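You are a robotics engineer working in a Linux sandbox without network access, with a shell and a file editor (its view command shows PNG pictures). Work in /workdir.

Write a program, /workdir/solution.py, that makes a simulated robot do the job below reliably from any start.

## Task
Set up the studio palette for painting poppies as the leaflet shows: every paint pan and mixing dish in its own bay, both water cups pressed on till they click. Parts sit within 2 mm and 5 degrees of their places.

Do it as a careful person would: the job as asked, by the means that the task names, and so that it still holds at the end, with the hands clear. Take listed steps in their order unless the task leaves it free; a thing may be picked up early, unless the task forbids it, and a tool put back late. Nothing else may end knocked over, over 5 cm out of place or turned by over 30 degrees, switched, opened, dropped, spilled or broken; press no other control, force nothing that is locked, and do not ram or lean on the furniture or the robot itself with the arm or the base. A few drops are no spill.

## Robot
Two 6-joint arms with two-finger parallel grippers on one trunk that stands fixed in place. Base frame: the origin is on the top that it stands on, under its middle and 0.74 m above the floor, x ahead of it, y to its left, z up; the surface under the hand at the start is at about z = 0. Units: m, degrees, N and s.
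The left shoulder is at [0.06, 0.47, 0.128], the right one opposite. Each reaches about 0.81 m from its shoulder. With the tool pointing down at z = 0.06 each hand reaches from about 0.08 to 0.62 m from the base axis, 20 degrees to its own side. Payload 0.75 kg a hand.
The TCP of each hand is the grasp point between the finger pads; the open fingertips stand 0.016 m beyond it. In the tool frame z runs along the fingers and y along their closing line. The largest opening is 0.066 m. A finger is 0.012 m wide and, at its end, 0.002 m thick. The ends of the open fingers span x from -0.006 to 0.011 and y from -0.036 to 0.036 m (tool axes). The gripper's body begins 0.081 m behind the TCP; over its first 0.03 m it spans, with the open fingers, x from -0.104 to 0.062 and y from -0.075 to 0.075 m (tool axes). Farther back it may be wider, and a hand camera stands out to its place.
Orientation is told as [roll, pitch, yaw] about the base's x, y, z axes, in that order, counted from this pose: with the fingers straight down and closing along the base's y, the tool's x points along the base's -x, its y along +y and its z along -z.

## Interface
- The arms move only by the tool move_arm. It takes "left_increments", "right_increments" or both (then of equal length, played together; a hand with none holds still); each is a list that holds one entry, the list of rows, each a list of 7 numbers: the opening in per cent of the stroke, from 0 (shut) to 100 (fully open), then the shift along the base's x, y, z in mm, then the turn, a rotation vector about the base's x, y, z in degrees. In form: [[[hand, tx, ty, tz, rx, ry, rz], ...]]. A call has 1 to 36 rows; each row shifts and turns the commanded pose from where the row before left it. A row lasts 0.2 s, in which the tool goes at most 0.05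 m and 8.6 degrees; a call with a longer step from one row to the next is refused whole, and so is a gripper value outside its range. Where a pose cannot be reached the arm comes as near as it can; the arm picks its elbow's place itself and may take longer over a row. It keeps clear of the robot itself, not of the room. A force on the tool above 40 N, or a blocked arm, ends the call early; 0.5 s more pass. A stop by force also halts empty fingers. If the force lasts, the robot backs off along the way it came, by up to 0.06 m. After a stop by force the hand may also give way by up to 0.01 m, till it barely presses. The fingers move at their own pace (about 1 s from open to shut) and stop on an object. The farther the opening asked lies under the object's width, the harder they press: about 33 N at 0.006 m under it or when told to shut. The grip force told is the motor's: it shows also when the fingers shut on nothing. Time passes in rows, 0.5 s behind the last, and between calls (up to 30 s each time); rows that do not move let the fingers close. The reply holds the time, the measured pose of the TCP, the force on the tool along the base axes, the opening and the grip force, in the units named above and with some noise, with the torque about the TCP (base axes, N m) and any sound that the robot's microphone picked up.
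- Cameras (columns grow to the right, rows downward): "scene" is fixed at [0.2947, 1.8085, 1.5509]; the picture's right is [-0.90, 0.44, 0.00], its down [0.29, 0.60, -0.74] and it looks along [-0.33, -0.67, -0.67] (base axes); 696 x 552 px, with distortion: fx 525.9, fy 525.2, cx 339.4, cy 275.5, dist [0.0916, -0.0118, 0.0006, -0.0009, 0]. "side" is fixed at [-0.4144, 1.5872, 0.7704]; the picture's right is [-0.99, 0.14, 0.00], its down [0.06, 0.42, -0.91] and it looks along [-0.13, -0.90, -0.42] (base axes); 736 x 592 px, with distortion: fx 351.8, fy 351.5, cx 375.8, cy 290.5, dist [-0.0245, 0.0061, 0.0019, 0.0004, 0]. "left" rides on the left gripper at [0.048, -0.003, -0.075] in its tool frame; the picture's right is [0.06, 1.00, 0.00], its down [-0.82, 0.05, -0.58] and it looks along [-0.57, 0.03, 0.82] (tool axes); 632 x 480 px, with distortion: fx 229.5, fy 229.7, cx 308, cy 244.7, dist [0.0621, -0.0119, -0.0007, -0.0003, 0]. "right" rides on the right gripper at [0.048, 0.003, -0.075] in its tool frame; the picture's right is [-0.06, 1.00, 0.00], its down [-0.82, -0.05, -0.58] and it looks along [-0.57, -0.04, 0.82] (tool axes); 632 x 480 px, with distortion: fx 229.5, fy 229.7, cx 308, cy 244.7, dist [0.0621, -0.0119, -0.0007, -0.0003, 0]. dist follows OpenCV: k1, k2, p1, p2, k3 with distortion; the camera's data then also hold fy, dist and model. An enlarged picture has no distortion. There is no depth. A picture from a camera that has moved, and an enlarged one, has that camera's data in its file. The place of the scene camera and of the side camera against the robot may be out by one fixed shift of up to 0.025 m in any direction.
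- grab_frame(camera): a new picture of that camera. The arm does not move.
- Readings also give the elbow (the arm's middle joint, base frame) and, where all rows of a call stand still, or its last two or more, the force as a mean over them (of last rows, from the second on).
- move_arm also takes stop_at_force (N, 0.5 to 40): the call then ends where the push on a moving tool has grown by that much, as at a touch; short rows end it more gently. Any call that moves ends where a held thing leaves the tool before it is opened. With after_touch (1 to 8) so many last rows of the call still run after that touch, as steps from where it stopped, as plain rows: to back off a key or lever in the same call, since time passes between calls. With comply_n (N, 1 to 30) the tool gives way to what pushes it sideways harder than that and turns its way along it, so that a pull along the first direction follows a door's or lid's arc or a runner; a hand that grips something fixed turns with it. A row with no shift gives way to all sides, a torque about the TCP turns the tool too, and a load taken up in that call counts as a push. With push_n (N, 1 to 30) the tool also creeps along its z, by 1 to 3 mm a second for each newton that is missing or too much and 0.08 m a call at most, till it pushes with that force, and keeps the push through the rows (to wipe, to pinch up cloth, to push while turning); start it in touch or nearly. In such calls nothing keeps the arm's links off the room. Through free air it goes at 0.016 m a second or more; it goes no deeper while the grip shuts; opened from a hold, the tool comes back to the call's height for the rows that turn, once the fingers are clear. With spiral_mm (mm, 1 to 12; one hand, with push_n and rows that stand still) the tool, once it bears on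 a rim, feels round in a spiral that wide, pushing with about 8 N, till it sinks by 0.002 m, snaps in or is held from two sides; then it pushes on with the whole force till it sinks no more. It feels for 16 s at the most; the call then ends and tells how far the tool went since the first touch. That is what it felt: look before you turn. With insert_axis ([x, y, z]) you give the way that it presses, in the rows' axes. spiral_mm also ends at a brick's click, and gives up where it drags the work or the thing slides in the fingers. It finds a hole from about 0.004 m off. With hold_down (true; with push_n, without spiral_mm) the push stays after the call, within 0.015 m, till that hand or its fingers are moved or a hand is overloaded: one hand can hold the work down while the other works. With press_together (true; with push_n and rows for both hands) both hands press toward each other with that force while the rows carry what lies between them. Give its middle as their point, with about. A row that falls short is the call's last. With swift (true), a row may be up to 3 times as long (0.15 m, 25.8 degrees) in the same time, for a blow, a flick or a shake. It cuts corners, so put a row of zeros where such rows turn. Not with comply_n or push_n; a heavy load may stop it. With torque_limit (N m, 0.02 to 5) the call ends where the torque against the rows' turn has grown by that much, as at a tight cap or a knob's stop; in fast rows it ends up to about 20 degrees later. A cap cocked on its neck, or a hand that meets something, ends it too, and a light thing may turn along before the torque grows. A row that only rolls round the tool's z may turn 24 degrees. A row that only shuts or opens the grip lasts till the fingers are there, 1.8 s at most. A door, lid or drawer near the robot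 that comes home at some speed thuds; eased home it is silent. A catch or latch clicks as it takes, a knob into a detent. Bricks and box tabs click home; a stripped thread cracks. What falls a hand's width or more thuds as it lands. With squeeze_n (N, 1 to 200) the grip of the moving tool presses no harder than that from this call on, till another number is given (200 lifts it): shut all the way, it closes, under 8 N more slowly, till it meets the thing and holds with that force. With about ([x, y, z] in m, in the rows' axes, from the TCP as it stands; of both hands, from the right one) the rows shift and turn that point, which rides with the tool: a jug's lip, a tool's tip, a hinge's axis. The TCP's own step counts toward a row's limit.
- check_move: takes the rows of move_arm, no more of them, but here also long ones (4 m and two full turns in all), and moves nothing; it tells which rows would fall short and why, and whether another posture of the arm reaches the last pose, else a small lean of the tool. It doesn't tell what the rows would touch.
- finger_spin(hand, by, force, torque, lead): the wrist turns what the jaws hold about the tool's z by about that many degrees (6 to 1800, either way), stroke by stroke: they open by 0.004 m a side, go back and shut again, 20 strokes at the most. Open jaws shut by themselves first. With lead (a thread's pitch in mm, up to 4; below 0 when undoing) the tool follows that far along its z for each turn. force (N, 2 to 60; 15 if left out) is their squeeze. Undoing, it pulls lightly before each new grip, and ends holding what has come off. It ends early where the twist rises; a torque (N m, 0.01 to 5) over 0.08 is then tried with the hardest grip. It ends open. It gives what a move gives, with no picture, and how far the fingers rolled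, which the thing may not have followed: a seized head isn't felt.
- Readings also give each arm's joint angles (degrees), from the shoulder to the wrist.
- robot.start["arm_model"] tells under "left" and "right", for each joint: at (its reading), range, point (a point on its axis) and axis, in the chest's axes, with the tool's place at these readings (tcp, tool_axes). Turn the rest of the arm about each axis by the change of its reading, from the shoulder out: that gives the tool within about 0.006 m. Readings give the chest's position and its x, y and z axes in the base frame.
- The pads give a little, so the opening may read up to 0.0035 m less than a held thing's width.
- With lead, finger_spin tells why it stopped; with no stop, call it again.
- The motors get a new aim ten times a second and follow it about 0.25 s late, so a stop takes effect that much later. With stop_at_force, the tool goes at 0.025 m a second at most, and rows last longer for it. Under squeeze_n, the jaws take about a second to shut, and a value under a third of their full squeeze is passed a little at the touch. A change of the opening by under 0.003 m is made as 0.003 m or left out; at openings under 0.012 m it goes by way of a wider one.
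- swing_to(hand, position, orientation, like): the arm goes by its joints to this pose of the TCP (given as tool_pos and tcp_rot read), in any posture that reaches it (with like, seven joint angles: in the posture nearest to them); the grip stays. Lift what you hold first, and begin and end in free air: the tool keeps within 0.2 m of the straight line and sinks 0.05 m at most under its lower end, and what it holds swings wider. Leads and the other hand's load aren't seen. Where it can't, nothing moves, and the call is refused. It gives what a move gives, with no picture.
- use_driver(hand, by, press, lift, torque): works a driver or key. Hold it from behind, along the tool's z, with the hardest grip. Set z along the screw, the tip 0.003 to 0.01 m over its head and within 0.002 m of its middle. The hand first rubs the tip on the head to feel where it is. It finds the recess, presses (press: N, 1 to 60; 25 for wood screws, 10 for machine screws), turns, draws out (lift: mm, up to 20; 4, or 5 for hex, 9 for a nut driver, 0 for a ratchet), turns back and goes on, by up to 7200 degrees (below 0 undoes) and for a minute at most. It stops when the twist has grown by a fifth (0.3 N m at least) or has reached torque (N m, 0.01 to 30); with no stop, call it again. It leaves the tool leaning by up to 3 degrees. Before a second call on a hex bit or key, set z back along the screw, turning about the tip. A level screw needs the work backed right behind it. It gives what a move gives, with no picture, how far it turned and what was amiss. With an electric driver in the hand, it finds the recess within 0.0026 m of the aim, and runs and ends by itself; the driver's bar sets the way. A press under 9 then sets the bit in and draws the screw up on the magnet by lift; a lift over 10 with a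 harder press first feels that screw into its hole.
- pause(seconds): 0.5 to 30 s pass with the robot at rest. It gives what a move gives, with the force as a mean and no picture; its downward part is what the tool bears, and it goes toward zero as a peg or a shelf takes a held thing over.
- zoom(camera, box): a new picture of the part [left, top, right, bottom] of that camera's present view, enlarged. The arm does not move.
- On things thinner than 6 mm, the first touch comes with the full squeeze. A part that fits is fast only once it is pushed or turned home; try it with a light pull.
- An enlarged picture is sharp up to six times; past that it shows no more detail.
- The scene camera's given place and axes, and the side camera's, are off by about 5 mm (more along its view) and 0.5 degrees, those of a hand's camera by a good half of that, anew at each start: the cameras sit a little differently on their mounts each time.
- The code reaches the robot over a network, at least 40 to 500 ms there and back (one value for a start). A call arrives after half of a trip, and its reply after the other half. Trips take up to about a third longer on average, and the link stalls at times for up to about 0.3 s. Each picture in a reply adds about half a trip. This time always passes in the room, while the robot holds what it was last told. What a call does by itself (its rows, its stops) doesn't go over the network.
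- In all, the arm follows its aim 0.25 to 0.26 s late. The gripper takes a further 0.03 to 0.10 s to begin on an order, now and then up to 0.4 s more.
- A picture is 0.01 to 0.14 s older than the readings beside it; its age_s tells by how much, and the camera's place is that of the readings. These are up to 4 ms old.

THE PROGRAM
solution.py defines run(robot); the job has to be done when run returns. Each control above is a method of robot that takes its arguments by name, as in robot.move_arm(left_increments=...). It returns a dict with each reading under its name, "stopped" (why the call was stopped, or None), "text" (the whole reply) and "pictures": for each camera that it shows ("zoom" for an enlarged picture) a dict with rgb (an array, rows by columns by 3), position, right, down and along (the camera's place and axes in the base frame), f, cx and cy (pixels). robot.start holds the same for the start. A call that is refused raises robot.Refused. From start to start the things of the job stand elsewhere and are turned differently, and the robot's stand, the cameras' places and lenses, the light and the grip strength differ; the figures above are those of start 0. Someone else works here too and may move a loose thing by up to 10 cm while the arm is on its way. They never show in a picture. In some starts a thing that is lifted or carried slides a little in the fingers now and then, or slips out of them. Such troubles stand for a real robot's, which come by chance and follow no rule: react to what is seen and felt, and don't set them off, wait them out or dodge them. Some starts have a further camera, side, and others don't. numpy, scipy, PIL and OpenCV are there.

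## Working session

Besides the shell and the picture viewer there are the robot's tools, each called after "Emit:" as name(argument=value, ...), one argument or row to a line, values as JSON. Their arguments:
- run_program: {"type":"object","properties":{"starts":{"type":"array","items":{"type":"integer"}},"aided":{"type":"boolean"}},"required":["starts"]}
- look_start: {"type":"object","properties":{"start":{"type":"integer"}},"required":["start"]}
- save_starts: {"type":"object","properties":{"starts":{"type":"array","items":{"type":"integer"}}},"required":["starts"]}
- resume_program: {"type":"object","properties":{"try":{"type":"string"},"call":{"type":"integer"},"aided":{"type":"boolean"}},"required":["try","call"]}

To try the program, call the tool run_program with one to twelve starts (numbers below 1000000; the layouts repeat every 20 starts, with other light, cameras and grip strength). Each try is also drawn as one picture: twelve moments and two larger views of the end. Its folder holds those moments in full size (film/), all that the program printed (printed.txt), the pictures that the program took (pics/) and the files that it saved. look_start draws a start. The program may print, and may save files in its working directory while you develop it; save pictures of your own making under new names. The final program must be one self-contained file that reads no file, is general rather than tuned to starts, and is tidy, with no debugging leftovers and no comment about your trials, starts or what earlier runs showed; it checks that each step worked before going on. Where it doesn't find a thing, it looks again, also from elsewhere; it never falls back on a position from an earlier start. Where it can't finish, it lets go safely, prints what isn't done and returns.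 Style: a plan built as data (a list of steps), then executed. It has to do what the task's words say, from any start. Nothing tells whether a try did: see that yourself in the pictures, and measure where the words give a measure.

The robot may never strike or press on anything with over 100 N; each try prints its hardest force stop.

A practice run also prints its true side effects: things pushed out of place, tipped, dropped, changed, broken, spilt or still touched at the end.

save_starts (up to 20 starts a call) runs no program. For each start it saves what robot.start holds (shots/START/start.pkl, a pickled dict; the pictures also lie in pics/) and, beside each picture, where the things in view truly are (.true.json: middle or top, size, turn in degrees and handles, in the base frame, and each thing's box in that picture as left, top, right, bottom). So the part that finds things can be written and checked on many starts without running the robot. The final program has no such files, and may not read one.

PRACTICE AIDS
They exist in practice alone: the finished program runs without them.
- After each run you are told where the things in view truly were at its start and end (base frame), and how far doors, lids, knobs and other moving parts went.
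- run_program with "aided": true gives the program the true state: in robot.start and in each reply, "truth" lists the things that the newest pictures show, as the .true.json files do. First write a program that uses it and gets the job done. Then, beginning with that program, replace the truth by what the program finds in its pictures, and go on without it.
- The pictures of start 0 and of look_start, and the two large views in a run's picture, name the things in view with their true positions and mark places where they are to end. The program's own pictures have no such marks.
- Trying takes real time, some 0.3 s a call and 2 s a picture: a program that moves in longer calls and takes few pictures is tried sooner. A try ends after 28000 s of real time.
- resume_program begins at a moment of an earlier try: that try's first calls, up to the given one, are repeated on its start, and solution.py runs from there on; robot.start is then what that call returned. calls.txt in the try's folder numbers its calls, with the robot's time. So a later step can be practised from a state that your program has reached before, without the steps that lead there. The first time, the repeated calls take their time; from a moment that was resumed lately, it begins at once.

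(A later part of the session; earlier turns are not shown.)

Emit:
run_program(
  starts=[24,44,39,10,47],
  aided=true,
)

```text
start 24: the program ran to its end; ended at 998 s after 428 calls; force stops 0; side effects: none; picture: runs/027_start24/film.png
truly, at the start (base frame, m): studio palette middle [0.343, -0.036, 0.01], turned 8.0 degrees; scarlet paint pan middle [0.46, -0.331, 0.008], turned 166.0 degrees; rose paint pan middle [0.403, 0.145, 0.008], turned 113.0 degrees; sienna paint pan middle [0.48, 0.156, 0.008], turned 40.0 degrees; orange paint pan middle [0.163, -0.357, 0.008], turned 115.0 degrees; lemon paint pan middle [0.172, 0.273, 0.008], turned 89.0 degrees; grey paint pan middle [0.347, -0.297, 0.008], turned -74.0 degrees; ultramarine paint pan middle [0.361, -0.192, 0.008], turned 9.0 degrees; turquoise paint pan middle [0.279, 0.26, 0.008], turned -45.0 degrees; sap green paint pan middle [0.485, 0.263, 0.008], turned 171.0 degrees; violet paint pan middle [0.23, -0.311, 0.008], turned 71.0 degrees; plain mixing dish middle [0.599, 0.281, 0.008], turned 61.0 degrees; divided mixing dish middle [0.446, -0.239, 0.008], turned -5.0 degrees; clip-on water cup middle [0.238, 0.19, 0.019], turned 66.0 degrees; clip-on water cup middle [0.105, -0.181, 0.019], turned 61.0 degrees; palette leaflet middle [0.647, -0.059, 0.133], turned -90.0 degrees
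truly, at the end (base frame, m): studio palette middle [0.343, -0.035, 0.01], turned 8.0 degrees; scarlet paint pan middle [0.237, 0.012, 0.015], turned 8.0 degrees; rose paint pan middle [0.272, 0.017, 0.015], turned 8.0 degrees; sienna paint pan middle [0.308, 0.022, 0.015], turned 8.0 degrees; orange paint pan middle [0.343, 0.027, 0.015], turned -173.0 degrees; lemon paint pan middle [0.38, 0.032, 0.015], turned 8.0 degrees; grey paint pan middle [0.254, -0.11, 0.015], turned 8.0 degrees; ultramarine paint pan middle [0.29, -0.106, 0.015], turned 8.0 degrees; turquoise paint pan middle [0.326, -0.1, 0.015], turned 8.0 degrees; sap green paint pan middle [0.361, -0.095, 0.015], turned 8.0 degrees; violet paint pan middle [0.397, -0.09, 0.015], turned 8.0 degrees; plain mixing dish middle [0.273, -0.045, 0.015], turned 8.0 degrees; divided mixing dish middle [0.361, -0.033, 0.015], turned 8.0 degrees; clip-on water cup middle [0.432, 0.018, 0.032], turned 31.0 degrees; clip-on water cup middle [0.443, -0.062, 0.032], turned -45.0 degrees; medium poppy stem middle [0.446, 0.452, 0.076], turned -90.0 degrees
 243   found turquoise pan 5 [117.7 57.8 8.0] 61.78 0.00  true [0.12, 0.058, 0.008] yaw 60.0 tilt 0
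 428 END seated 14 pics 135 t 998.20 real 700.43 MB 534 cpu 74.01

start 44: the program ran to its end; ended at 998 s after 428 calls; force stops 0; side effects: none; picture: runs/027_start44/film.png
truly, at the start (base frame, m): studio palette middle [0.343, -0.036, 0.01], turned 8.0 degrees; scarlet paint pan middle [0.46, -0.331, 0.008], turned 166.0 degrees; rose paint pan middle [0.403, 0.145, 0.008], turned 113.0 degrees; sienna paint pan middle [0.48, 0.156, 0.008], turned 40.0 degrees; orange paint pan middle [0.163, -0.357, 0.008], turned 115.0 degrees; lemon paint pan middle [0.172, 0.273, 0.008], turned 89.0 degrees; grey paint pan middle [0.347, -0.297, 0.008], turned -74.0 degrees; ultramarine paint pan middle [0.361, -0.192, 0.008], turned 9.0 degrees; turquoise paint pan middle [0.279, 0.26, 0.008], turned -45.0 degrees; sap green paint pan middle [0.486, 0.263, 0.008], turned 171.0 degrees; violet paint pan middle [0.23, -0.311, 0.008], turned 71.0 degrees; plain mixing dish middle [0.599, 0.281, 0.008], turned 61.0 degrees; divided mixing dish middle [0.446, -0.239, 0.008], turned -5.0 degrees; clip-on water cup middle [0.238, 0.19, 0.019], turned 66.0 degrees; clip-on water cup middle [0.105, -0.181, 0.019], turned 61.0 degrees; palette leaflet middle [0.647, -0.059, 0.133], turned -90.0 degrees
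truly, at the end (base frame, m): studio palette middle [0.343, -0.036, 0.01], turned 8.0 degrees; scarlet paint pan middle [0.236, 0.011, 0.015], turned 8.0 degrees; rose paint pan middle [0.272, 0.016, 0.015], turned 8.0 degrees; sienna paint pan middle [0.308, 0.022, 0.015], turned 8.0 degrees; orange paint pan middle [0.343, 0.026, 0.015], turned -172.0 degrees; lemon paint pan middle [0.379, 0.032, 0.015], turned 9.0 degrees; grey paint pan middle [0.254, -0.112, 0.015], turned -172.0 degrees; ultramarine paint pan middle [0.29, -0.107, 0.015], turned 8.0 degrees; turquoise paint pan middle [0.325, -0.101, 0.015], turned 8.0 degrees; sap green paint pan middle [0.361, -0.096, 0.015], turned 8.0 degrees; violet paint pan middle [0.396, -0.091, 0.015], turned 8.0 degrees; plain mixing dish middle [0.273, -0.046, 0.015], turned 8.0 degrees; divided mixing dish middle [0.36, -0.034, 0.015], turned 8.0 degrees; clip-on water cup middle [0.431, 0.017, 0.032], turned 16.0 degrees; clip-on water cup middle [0.443, -0.062, 0.032], turned -51.0 degrees; medium poppy stem middle [0.446, 0.452, 0.076], turned -90.0 degrees
 247   found turquoise pan 5 [119.6 58.8 8.0] 60.12 0.00  true [0.119, 0.057, 0.008] yaw 60.0 tilt 0
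 428 END seated 14 pics 136 t 998.00 real 699.48 MB 533 cpu 74.24

start 39: the program ran to its end; ended at 961 s after 428 calls; force stops 0; side effects: none; picture: runs/027_start39/film.png
truly, at the start (base frame, m): studio palette middle [0.364, 0.007, 0.01], turned 179.0 degrees; scarlet paint pan middle [0.38, -0.35, 0.008], turned -173.0 degrees; rose paint pan middle [0.106, 0.106, 0.008], turned -109.0 degrees; sienna paint pan middle [0.395, 0.381, 0.008], turned 59.0 degrees; orange paint pan middle [0.421, -0.439, 0.008], turned 123.0 degrees; lemon paint pan middle [0.43, 0.142, 0.008], turned -130.0 degrees; grey paint pan middle [0.542, -0.258, 0.008], turned -114.0 degrees; ultramarine paint pan middle [0.256, -0.295, 0.008], turned -121.0 degrees; turquoise paint pan middle [0.24, 0.277, 0.008], turned 37.0 degrees; sap green paint pan middle [0.366, 0.166, 0.008], turned 12.0 degrees; violet paint pan middle [0.367, -0.122, 0.008], turned 80.0 degrees; plain mixing dish middle [0.502, 0.384, 0.008], turned -3.0 degrees; divided mixing dish middle [0.33, -0.195, 0.008], turned -24.0 degrees; clip-on water cup middle [0.319, 0.273, 0.019], turned -133.0 degrees; clip-on water cup middle [0.425, -0.191, 0.019], turned -124.0 degrees; medium poppy stem middle [0.446, 0.452, 0.076], turned -90.0 degrees
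truly, at the end (base frame, m): studio palette middle [0.359, 0.005, 0.01], turned 178.0 degrees; scarlet paint pan middle [0.457, -0.06, 0.015], turned 179.0 degrees; rose paint pan middle [0.421, -0.059, 0.015], turned 178.0 degrees; sienna paint pan middle [0.385, -0.058, 0.015], turned -2.0 degrees; orange paint pan middle [0.349, -0.057, 0.015], turned 178.0 degrees; lemon paint pan middle [0.313, -0.056, 0.015], turned 179.0 degrees; grey paint pan middle [0.461, 0.064, 0.015], turned -2.0 degrees; ultramarine paint pan middle [0.425, 0.065, 0.015], turned -2.0 degrees; turquoise paint pan middle [0.389, 0.066, 0.015], turned -2.0 degrees; sap green paint pan middle [0.352, 0.067, 0.015], turned 178.0 degrees; violet paint pan middle [0.317, 0.068, 0.015], turned 178.0 degrees; plain mixing dish middle [0.431, 0.003, 0.015], turned 178.0 degrees; divided mixing dish middle [0.342, 0.006, 0.015], turned 178.0 degrees; clip-on water cup middle [0.266, 0.047, 0.032], turned 135.0 degrees; clip-on water cup middle [0.263, -0.032, 0.032], turned 53.0 degrees; medium poppy stem middle [0.446, 0.452, 0.076], turned -90.0 degrees
Trouble: the fingers did not close on the sap green pan
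 278   found sap green pan 5 [432.7 146.3 8.0] 13.22 0.00  true [0.429, 0.153, 0.008] yaw 14.0 tilt 0
 428 END seated 14 pics 134 t 961.00 real 696.71 MB 480 cpu 70.71

start 10: the program ran to its end; ended at 1074 s after 446 calls; force stops 0; side effects: none; picture: runs/027_start10/film.png
truly, at the start (base frame, m): studio palette middle [0.427, -0.051, 0.01], turned -97.0 degrees; scarlet paint pan middle [0.142, -0.28, 0.008], turned 56.0 degrees; rose paint pan middle [0.246, 0.116, 0.008], turned 68.0 degrees; sienna paint pan middle [0.335, 0.184, 0.008], turned -175.0 degrees; orange paint pan middle [0.183, -0.214, 0.008], turned -132.0 degrees; lemon paint pan middle [0.226, 0.016, 0.008], turned -112.0 degrees; grey paint pan middle [0.285, -0.29, 0.008], turned -117.0 degrees; ultramarine paint pan middle [0.275, -0.114, 0.008], turned 138.0 degrees; turquoise paint pan middle [0.195, 0.186, 0.008], turned -81.0 degrees; sap green paint pan middle [0.288, 0.356, 0.008], turned 28.0 degrees; violet paint pan middle [0.197, -0.113, 0.008], turned 146.0 degrees; plain mixing dish middle [0.612, 0.279, 0.008], turned 38.0 degrees; divided mixing dish middle [0.542, -0.34, 0.008], turned -105.0 degrees; clip-on water cup middle [0.478, 0.233, 0.019], turned -34.0 degrees; clip-on water cup middle [0.367, -0.239, 0.019], turned 66.0 degrees; palette leaflet middle [0.642, -0.015, 0.133], turned -90.0 degrees
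truly, at the end (base frame, m): studio palette middle [0.425, -0.053, 0.01], turned -97.0 degrees; scarlet paint pan middle [0.499, 0.038, 0.015], turned -97.0 degrees; rose paint pan middle [0.494, 0.002, 0.015], turned 83.0 degrees; sienna paint pan middle [0.49, -0.034, 0.015], turned 83.0 degrees; orange paint pan middle [0.485, -0.069, 0.015], turned 83.0 degrees; lemon paint pan middle [0.481, -0.105, 0.015], turned 83.0 degrees; grey paint pan middle [0.376, 0.054, 0.015], turned 83.0 degrees; ultramarine paint pan middle [0.371, 0.018, 0.015], turned -97.0 degrees; turquoise paint pan middle [0.367, -0.018, 0.015], turned -97.0 degrees; sap green paint pan middle [0.363, -0.054, 0.015], turned -97.0 degrees; violet paint pan middle [0.358, -0.09, 0.015], turned -97.0 degrees; plain mixing dish middle [0.434, 0.018, 0.015], turned -97.0 degrees; divided mixing dish middle [0.423, -0.07, 0.015], turned -97.0 degrees; clip-on water cup middle [0.453, -0.152, 0.032], turned 98.0 degrees; clip-on water cup middle [0.373, -0.142, 0.032], turned -31.0 degrees; medium poppy stem middle [0.446, 0.452, 0.076], turned -90.0 degrees
 332   found plain dish 5 [190.3 -0.1 8.0] 29.41 0.00  true [0.183, -0.004, 0.008] yaw 29.0 tilt 0
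 446 END seated 14 pics 138 t 1074.10 real 756.15 MB 532 cpu 82.00

start 47: the program ran to its end; ended at 1506 s after 668 calls; force stops 0; side effects: none; picture: runs/027_start47/film.png
truly, at the start (base frame, m): studio palette middle [0.388, 0.071, 0.01], turned -178.0 degrees; scarlet paint pan middle [0.374, -0.27, 0.008], turned 40.0 degrees; rose paint pan middle [0.169, 0.217, 0.008], turned -69.0 degrees; sienna paint pan middle [0.479, 0.269, 0.008], turned 78.0 degrees; orange paint pan middle [0.296, -0.072, 0.008], turned -67.0 degrees; lemon paint pan middle [0.477, 0.361, 0.008], turned -54.0 degrees; grey paint pan middle [0.574, -0.32, 0.008], turned -52.0 degrees; ultramarine paint pan middle [0.49, -0.386, 0.008], turned -92.0 degrees; turquoise paint pan middle [0.253, 0.279, 0.008], turned -9.0 degrees; sap green paint pan middle [0.226, 0.35, 0.008], turned 169.0 degrees; violet paint pan middle [0.185, 0.046, 0.008], turned 140.0 degrees; plain mixing dish middle [0.383, 0.277, 0.008], turned -71.0 degrees; divided mixing dish middle [0.46, -0.185, 0.008], turned 25.0 degrees; clip-on water cup middle [0.628, 0.247, 0.019], turned 126.0 degrees; clip-on water cup middle [0.166, -0.257, 0.019], turned 137.0 degrees; palette leaflet middle [0.632, -0.027, 0.133], turned -88.0 degrees
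truly, at the end (base frame, m): studio palette middle [0.389, 0.07, 0.01], turned -179.0 degrees; scarlet paint pan middle [0.489, 0.01, 0.015], turned -179.0 degrees; rose paint pan middle [0.453, 0.009, 0.015], turned -179.0 degrees; sienna paint pan middle [0.417, 0.009, 0.015], turned -179.0 degrees; orange paint pan middle [0.381, 0.008, 0.015], turned -179.0 degrees; lemon paint pan middle [0.345, 0.007, 0.015], turned -179.0 degrees; grey paint pan middle [0.487, 0.134, 0.015], turned 1.0 degrees; ultramarine paint pan middle [0.45, 0.133, 0.015], turned 1.0 degrees; turquoise paint pan middle [0.414, 0.132, 0.015], turned 1.0 degrees; sap green paint pan middle [0.379, 0.132, 0.015], turned 1.0 degrees; violet paint pan middle [0.342, 0.132, 0.015], turned -179.0 degrees; plain mixing dish middle [0.46, 0.071, 0.015], turned -179.0 degrees; divided mixing dish middle [0.372, 0.069, 0.015], turned -179.0 degrees; clip-on water cup middle [0.293, 0.108, 0.032], turned 145.0 degrees; clip-on water cup middle [0.294, 0.028, 0.032], turned -13.0 degrees; medium poppy stem middle [0.446, 0.452, 0.076], turned -90.0 degrees
Trouble: the rose pan is not where it was
 118   found rose pan 5 [161.6 160.9 8.0] 112.80 0.00  true [0.156, 0.16, 0.008] yaw -67.0 tilt 0
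Trouble: the orange pan does not go into its bay
Trouble: the orange pan does not go into its bay
Trouble: the divided dish does not lie in its place
 528   found divided dish 5 [382.1 71.6 19.2] -178.64 5.80  true [0.375, 0.069, 0.018] yaw -179.0 tilt 4
 666   found first water cup 5 [302.1 30.5 32.9] -14.14 0.35 seated true [0.294, 0.028, 0.032] yaw -13.0 tilt 0
 668 END seated 14 pics 190 t 1505.70 real 1089.39 MB 477 cpu 111.22
```

```bash
cd /workdir; ls; ls dev ckpt; wc -l dev/p*.py solution.py; ls runs | tail -20
```

```text
__pycache__
ckpt
dev
pics
runs
shots
solution.py
start0
v
ckpt:
v026.py

dev:
005_start11.pkl
005_start6.pkl
005_start8.pkl
an2.py
an3.py
an4.py
an5.py
an6.py
base0.py
build.sh
cal2.py
cal_pal.py
charts.pkl
cups.py
e1.py
e10.py
e2.py
e3.py
e4.py
e5.py
e6.py
e7.py
e8.py
e9.py
ecommon.py
ed.py
fixed.pkl
fric.pkl
hooks.py
laymap.py
layouts.pkl
lib.py
logwrap.py
mont.py
offline.py
p1_geom.py
p2_vision.py
p3_things.py
p4_arm.py
p5_chart.py
p6_plan.py
p7_job.py
p8_run.py
palviews.pkl
sights_005_start11.pkl
sights_005_start6.pkl
sights_005_start8.pkl
sights_008_start8.pkl
summ.py
t1.py
t10.py
t11.py
t12.py
t13.py
t14.py
t15.py
t16.py
t17.py
t18.py
t19.py
t2.py
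t20.py
t21.py
t22.py
t23.py
t24.py
t25.py
t26.py
t27.py
t28.py
t29.py
t3.py
t4.py
t5.py
t6.py
t7.py
t8.py
t9.py
vis0.py
x_cups.py
x_drop.py
x_press.py
x_restore.py
   132 dev/p1_geom.py
   230 dev/p2_vision.py
   185 dev/p3_things.py
   228 dev/p4_arm.py
   198 dev/p5_chart.py
   219 dev/p6_plan.py
   481 dev/p7_job.py
    32 dev/p8_run.py
  1799 solution.py
  3504 total
023_start4
024_start41
024_start42
024_start44
024_start57
024_start59
025_start43
025_start46
025_start48
025_start49
026_start45
026_start50
026_start54
026_start58
026_start64
027_start10
027_start24
027_start39
027_start44
027_start47
```

```bash
cd /workdir; cat dev/p1_geom.py dev/p2_vision.py
```

```text
import contextlib
import copy
import functools
import itertools
import math

import cv2
import numpy as np
from scipy import ndimage
from scipy.optimize import least_squares, linear_sum_assignment
from scipy.spatial.transform import Rotation

MM = 0.001
DEG = math.pi / 180


# ---------------------------------------------------------------- poses and kinematics

def frame(turn=np.eye(3), place=(0, 0, 0)):
    pose = np.eye(4)
    pose[:3, :3], pose[:3, 3] = turn, place
    return pose


def shift(x=0.0, y=0.0, z=0.0):
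    return frame(place=(x, y, z))


def rx(angle):
    c, s = math.cos(angle), math.sin(angle)
    return np.array([[1, 0, 0], [0, c, -s], [0, s, c]])


def ry(angle):
    c, s = math.cos(angle), math.sin(angle)
    return np.array([[c, 0, s], [0, 1, 0], [-s, 0, c]])


def rz(angle):
    c, s = math.cos(angle), math.sin(angle)
    return np.array([[c, -s, 0], [s, c, 0], [0, 0, 1]])


def level(x, y, yaw, z=0.0):
    return frame(rz(yaw), (x, y, z))


def flat(pose, z=0.0):
    return level(pose[0, 3], pose[1, 3], yaw_of(pose), z)


def inverse(pose):
    return frame(pose[:3, :3].T, -pose[:3, :3].T @ pose[:3, 3])


def apply(pose, points):
    return np.asarray(points) @ pose[:3, :3].T + pose[:3, 3]


def from_vector(vector):
    return frame(Rotation.from_rotvec(vector[3:]).as_matrix(), vector[:3])


def to_vector(pose):
    return np.r_[pose[:3, 3], Rotation.from_matrix(pose[:3, :3]).as_rotvec()]


def yaw_of(pose):
    return math.atan2(pose[1, 0], pose[0, 0])


def lean_of(pose):
    return math.acos(min(1.0, pose[2, 2]))


def wrap(angle, period=2 * math.pi):
    return (angle + period / 2) % period - period / 2


def apart(a, b):
    """Distance of two poses across the table."""
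    return math.hypot(a[0, 3] - b[0, 3], a[1, 3] - b[1, 3])


def between(a, b, step, turn):
    """Poses along the straight way from a (left out) to b."""
    way = b[:3, 3] - a[:3, 3]
    spin = Rotation.from_matrix(b[:3, :3] @ a[:3, :3].T).as_rotvec()
    count = max(1, math.ceil(np.linalg.norm(way) / step), math.ceil(np.linalg.norm(spin) / turn))
    return [frame(Rotation.from_rotvec(spin * k / count).as_matrix() @ a[:3, :3], a[:3, 3] + way * k / count)
            for k in range(1, count + 1)]


DOWN = np.diag([-1.0, 1.0, -1.0])


def facing(yaw, tilt=0.0, roll=0.0):
    """Tool axes with the camera looking along yaw, and the fingertips swung that way by tilt."""
    return rz(yaw) @ ry(-tilt) @ rx(roll) @ DOWN


SHOULDER = {"left": np.array([0.06, 0.47, 0.128]), "right": np.array([0.06, -0.47, 0.128])}
UPPER_ARM, FOREARM, WRIST_TO_TCP = np.array([0.05955, 0.0, 0.3]), 0.3, 0.1997


def skeleton(side, q):
    """Elbow, wrist and tool pose at the joint angles q."""
    upper = rz(q[0]) @ ry(q[1])
    elbow = SHOULDER[side] + upper @ UPPER_ARM
    fore = upper @ ry(q[2])
    wrist = elbow + FOREARM * fore[:, 2]
    hand = fore @ rz(q[3]) @ ry(q[4]) @ rz(q[5])
    return elbow, wrist, frame(hand, wrist + WRIST_TO_TCP * hand[:, 2])


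def tool_at(side, q):
    return skeleton(side, q)[2]


def joints_for(side, pose):
    """Joint angles, elbow up, for a tool pose; the arm is taken as stretched where the pose is too far."""
    wrist = pose[:3, 3] - WRIST_TO_TCP * pose[:3, 2] - SHOULDER[side]
    out = math.hypot(wrist[0], wrist[1])
    upper, span = math.hypot(UPPER_ARM[0], UPPER_ARM[2]), math.hypot(out, wrist[2])
    line, kink = math.atan2(out, wrist[2]), math.atan2(UPPER_ARM[0], UPPER_ARM[2])
    first = line - math.acos(min(1.0, (upper ** 2 + span ** 2 - FOREARM ** 2) / (2 * upper * span)))
    second = line + math.acos(max(-1.0, min(1.0, (FOREARM ** 2 + span ** 2 - upper ** 2) / (2 * FOREARM * span))))
    waist = math.atan2(wrist[1], wrist[0])
    hand = (rz(waist) @ ry(second)).T @ pose[:3, :3]
    return np.array([waist, first - kink, second - first + kink, math.atan2(hand[1, 2], hand[0, 2]),
                     math.acos(max(-1.0, min(1.0, hand[2, 2]))), math.atan2(hand[2, 1], -hand[2, 0])])


# ---------------------------------------------------------------- pictures

FAINT, FEWEST = 0.012, 12
NUDGES = [from_vector(1e-5 * axis) for axis in np.eye(6)]


class View:
    """One picture of a hand camera, with the best estimate of where the camera was."""

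    def __init__(self, picture, masked=True):
        self.rgb = picture["rgb"]
        self.height, self.width = self.rgb.shape[:2]
        self.focal = np.array([picture["f"], picture.get("fy", picture["f"])])
        self.centre = np.array([picture["cx"], picture["cy"]])
        self.dist = np.array(picture.get("dist", np.zeros(5)), float)
        u, _, v = np.linalg.svd(np.array([picture["right"], picture["down"], picture["along"]]).T)
        self.told = frame(u @ v, picture["position"])
        self.pose = self.told
        self.tool = self.joints = self.tint = None
        self.light = np.log(self.rgb.mean(2, dtype=np.float32) + 8)
        self.clear = ~robot_in(self.rgb) if masked else np.ones(self.light.shape, bool)

    @property
    def colour(self):
        return np.log(self.rgb.astype(np.float32) + 8)

    def pixels(self, points):
        return self.project(apply(inverse(self.pose), points))

    def project(self, local):
        depth = np.maximum(local[..., 2], 1e-3)
        x, y = np.clip(local[..., 0] / depth, -2, 2), np.clip(local[..., 1] / depth, -2, 2)
        k1, k2, p1, p2 = self.dist[:4]
        r2 = x * x + y * y
        bend = 1 + k1 * np.minimum(r2, 4) + k2 * np.minimum(r2, 4) ** 2
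        bent = np.stack([x * bend + 2 * p1 * x * y + p2 * (r2 + 2 * x * x),
                         y * bend + p1 * (r2 + 2 * y * y) + 2 * p2 * x * y], -1)
        return np.where(local[..., 2:] > 1e-3, bent * self.focal + self.centre, -1e4)

    def shows(self, pixels, border=4):
        """Which of these pixels lie in the picture and are not hidden by the robot."""
        seen = ((pixels[..., 0] >= border) & (pixels[..., 0] < self.width - border - 1)
                & (pixels[..., 1] >= border) & (pixels[..., 1] < self.height - border - 1))
        seen[seen] = self.clear[pixels[seen][:, 1].astype(int), pixels[seen][:, 0].astype(int)]
        return seen

    def without(self, solids):
        """The same view, with what lies behind the solids with these corners taken as hidden."""
        view, mask = copy.copy(self), np.zeros(self.clear.shape, np.uint8)
        for corners in solids:
            if apply(inverse(self.pose), corners)[:, 2].min() > 0.005:
                cv2.fillConvexPoly(mask, cv2.convexHull(self.pixels(corners).round().astype(np.int32)), 1)
        view.clear = self.clear & (cv2.dilate(mask, np.ones((7, 7), np.uint8)) == 0)
        return view

    def scale_at(self, point):
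        """Pixels to the metre at that point."""
        return self.focal[0] / max(0.02, apply(inverse(self.pose), point)[2])

    def flatten(self, image, plane, half, step):
        """The image as seen from straight above the plane (rows along its y), and where it is valid."""
        xs, ys = (np.arange(-round(h / step), round(h / step) + 1) * step for h in half)
        grid = np.stack([*np.meshgrid(xs, ys), np.zeros((len(ys), len(xs)))], -1)
        pixels = self.pixels(apply(plane, grid)).astype(np.float32)
        blur = 0.4 * step * self.scale_at(plane[:3, 3])
        if blur > 0.5:
            image = cv2.GaussianBlur(image, (0, 0), min(blur, 8))
        return sample(image, pixels), self.shows(pixels, 1)


def robot_in(rgb):
    """The black areas that reach in from the picture's border."""
    soft = cv2.GaussianBlur(rgb.astype(np.float32), (0, 0), 1.5)
    black = (soft.max(2) < 0.36 * np.percentile(soft.max(2), 90)) & (np.ptp(soft, axis=2) < 0.45 * soft.max(2))
    rest = ndimage.binary_fill_holes(~ndimage.binary_opening(black, np.ones((5, 5))))
    return cv2.dilate((~rest).astype(np.uint8), np.ones((9, 9), np.uint8)) > 0


def hue(colour):
    """The part of a logarithmic colour that shadows leave alone."""
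    return colour - colour.mean(-1, keepdims=True)


def sample(image, pixels):
    pixels = pixels.astype(np.float32)
    return cv2.remap(image, pixels[..., 0], pixels[..., 1], cv2.INTER_LINEAR, borderMode=cv2.BORDER_REPLICATE)


class Outline:
    """Points on level edges of a thing, each with the direction in which the picture gets brighter.

    Points marked as ridges lie on thin bright lines instead.
    """

    def __init__(self, points, normals, ridges=False):
        self.points, self.normals = np.array(points, float), np.array(normals, float)
        self.ridges = np.broadcast_to(ridges, len(self.points))

    def __add__(self, other):
        return Outline(np.r_[self.points, other.points], np.r_[self.normals, other.normals],
                       np.r_[self.ridges, other.ridges])

    def only(self, keep):
        return Outline(self.points[keep], self.normals[keep], self.ridges[keep])

    def moved(self, pose):
        return Outline(apply(pose, self.points), self.normals @ pose[:3, :3].T, self.ridges)

    def cells(self, step):
        return math.ceil(np.linalg.norm(self.points[:, :2], axis=1).max() / step) + 1


def rectangle(size, z, step, trim, centre=(0.0, 0.0), outward=1, ridge=False):
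    points, normals = [], []
    for axis, sign in itertools.product((0, 1), (1, -1)):
        reach = size[1 - axis] / 2 - trim
        for along in np.linspace(-reach, reach, int(2 * reach / step) + 1):
            point, normal = np.array([*centre, z]), np.zeros(3)
            point[axis] += sign * size[axis] / 2
            point[1 - axis] += along
            normal[axis] = sign * outward
            points.append(point)
            normals.append(normal)
    return Outline(points, normals, ridge)


def circle(radius, z, count, centre=(0.0, 0.0), outward=1):
    angles = np.arange(count) * 2 * math.pi / count
    normals = np.stack([np.cos(angles), np.sin(angles), np.zeros(count)], 1)
    return Outline(normals * radius + [*centre, z], normals * outward)


def edge_offsets(image, pixels, across, reach, ridges, width):
    """Along each direction, the offset and strength of the best rise, or of the best ridge of that width."""
    spare = math.ceil(reach + 3 + 2 * width * ridges.any())
    offsets = np.arange(-spare, spare + 0.1, 0.5)
    lines = pixels[:, None] + offsets[None, :, None] * across[:, None]
    along = np.stack([-across[:, 1], across[:, 0]], 1)[:, None]
    profile = sum(sample(image, lines + k * along) for k in (-2, -1, 0, 1, 2)) / 5
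    response, sigma = 2 * ndimage.gaussian_filter1d(profile, 1.8, axis=1, order=1), max(2.0, width)
    response[ridges] = -ndimage.gaussian_filter1d(profile[ridges], sigma, axis=1, order=2, truncate=5) * sigma ** 2
    inside = np.abs(offsets) <= reach + 0.5
    response, offsets = response[:, inside], offsets[inside]
    best = np.argmax(response * np.exp(-0.5 * (offsets / reach) ** 2), 1).clip(1, len(offsets) - 2)
    before, peak, after = (response[np.arange(len(best)), best + k] for k in (-1, 0, 1))
    return offsets[best] + np.clip(0.25 * (before - after) / np.minimum(before - 2 * peak + after, -1e-9), -0.5, 0.5), peak


class Fit:
    """A pose found in a picture: how many outline points were in view and which share of them it met."""

    def __init__(self, pose, count=0, share=0.0):
        self.pose, self.count, self.share = pose, count, share


class Edges:
    """The edges that an image shows within reach of an outline at that pose."""

    def __init__(self, view, image, outline, pose, reach):
        self.view, self.camera, scale = view, inverse(view.pose), view.scale_at(pose[:3, 3])
        reach = max(1.5, reach * scale)
        pixels, ahead, aside = (view.project(apply(self.camera @ pose, outline.points + extra))
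                                for extra in (0, 1e-4 * outline.normals, 1e-4 * np.cross([0, 0, 1], outline.normals)))
        seen = view.shows(pixels)
        self.points = outline.points[seen]
        if len(self.points) < FEWEST:
            return
        pixels, ahead, aside = pixels[seen], ahead[seen] - pixels[seen], aside[seen] - pixels[seen]
        across = np.stack([aside[:, 1], -aside[:, 0]], 1) / (np.linalg.norm(aside, axis=1, keepdims=True) + 1e-12)
        self.across = across * np.sign((across * ahead).sum(1))[:, None]
        offsets, strength = edge_offsets(image, pixels, self.across, reach, outline.ridges[seen], 1.5 * MM * scale)
        self.pixels, self.strong = pixels + offsets[:, None] * self.across, strength > FAINT
        self.noise, self.near = max(0.4, 0.12 * MM * scale, reach / 4), max(0.8, 0.35 * MM * scale)

    def misses(self, pose):
        return ((self.view.project(apply(self.camera @ pose, self.points)) - self.pixels) * self.across).sum(1)

    def pull(self, pose):
        """The normal equations for a small change of the pose."""
        miss = self.misses(pose)
        slope = np.stack([(self.misses(pose @ nudge) - miss) / 1e-5 for nudge in NUDGES])
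        weight = self.strong / (self.noise ** 2 + miss ** 2) * min(1.0, 60 / len(miss))
        return (slope * weight) @ np.c_[slope.T, miss]


def track(sights, pose, slack, reaches):
    """Pull an outline onto the edges in (view, image, outline) sights; slack limits each of the six coordinates."""
    expected, stiffness = pose, np.diag(np.array(slack, float) ** -2)
    for reach in reaches:
        found = [edges for edges in (Edges(*sight, pose, reach) for sight in sights) if len(edges.points) >= FEWEST]
        if not found:
            return Fit(pose)
        for _ in range(3):
            pull = sum(edges.pull(pose) for edges in found)
            stray = stiffness @ to_vector(inverse(expected) @ pose)
            pose = pose @ from_vector(-np.linalg.solve(pull[:, :6] + stiffness, pull[:, 6] + stray))
    met = np.concatenate([(np.abs(edges.misses(pose)) < edges.near) & edges.strong for edges in found])
    return Fit(pose, len(met), met.mean())


def slopes(flat, valid, soft):
    """Directions of the edges in a flattened image; strong edges count no more than clear ones."""
    flat = cv2.GaussianBlur(flat, (0, 0), 0.8)
    slope = np.stack([cv2.Sobel(flat, cv2.CV_32F, 1, 0), cv2.Sobel(flat, cv2.CV_32F, 0, 1)], -1) / 8
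    return slope / (np.linalg.norm(slope, axis=2, keepdims=True) + soft) * valid[..., None]


def matches(flat, valid, outline, step, turns, keep):
    """Where in a flattened image the outline meets most edges: (share met, level pose about the image's middle)."""
    field, cells = slopes(flat, valid, 0.03).astype(np.float32), outline.cells(step)
    best, turn = -1, 0
    for angle in turns:
        stamp = np.zeros((2 * cells + 1, 2 * cells + 1, 2), np.float32)
        spots = np.round(outline.points @ rz(angle).T / step).astype(int) + cells
        np.add.at(stamp, (spots[:, 1], spots[:, 0]), (outline.normals @ rz(angle).T)[:, :2])
        score = cv2.matchTemplate(field, stamp, cv2.TM_CCORR) / len(spots)
        best, turn = np.maximum(best, score), np.where(score > best, angle, turn)
    peaks = np.argwhere(best == ndimage.maximum_filter(best, 7))
    return [(best[row, column], level((column - best.shape[1] // 2) * step, (row - best.shape[0] // 2) * step,
                                      turn[row, column]))
            for row, column in peaks[np.argsort(-best[tuple(peaks.T)])[:keep]]]


def search(view, image, outline, around, half, step, turns, keep):
    """The poses within half of around, turned by one of turns, at which the outline best meets the picture."""
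    plane = around @ shift(z=outline.points[:, 2].mean())
    flat, valid = view.flatten(image, plane, [h + outline.cells(step) * step for h in half], step)
    return [around @ pose for _, pose in matches(flat, valid, outline, step, turns, keep)]
```

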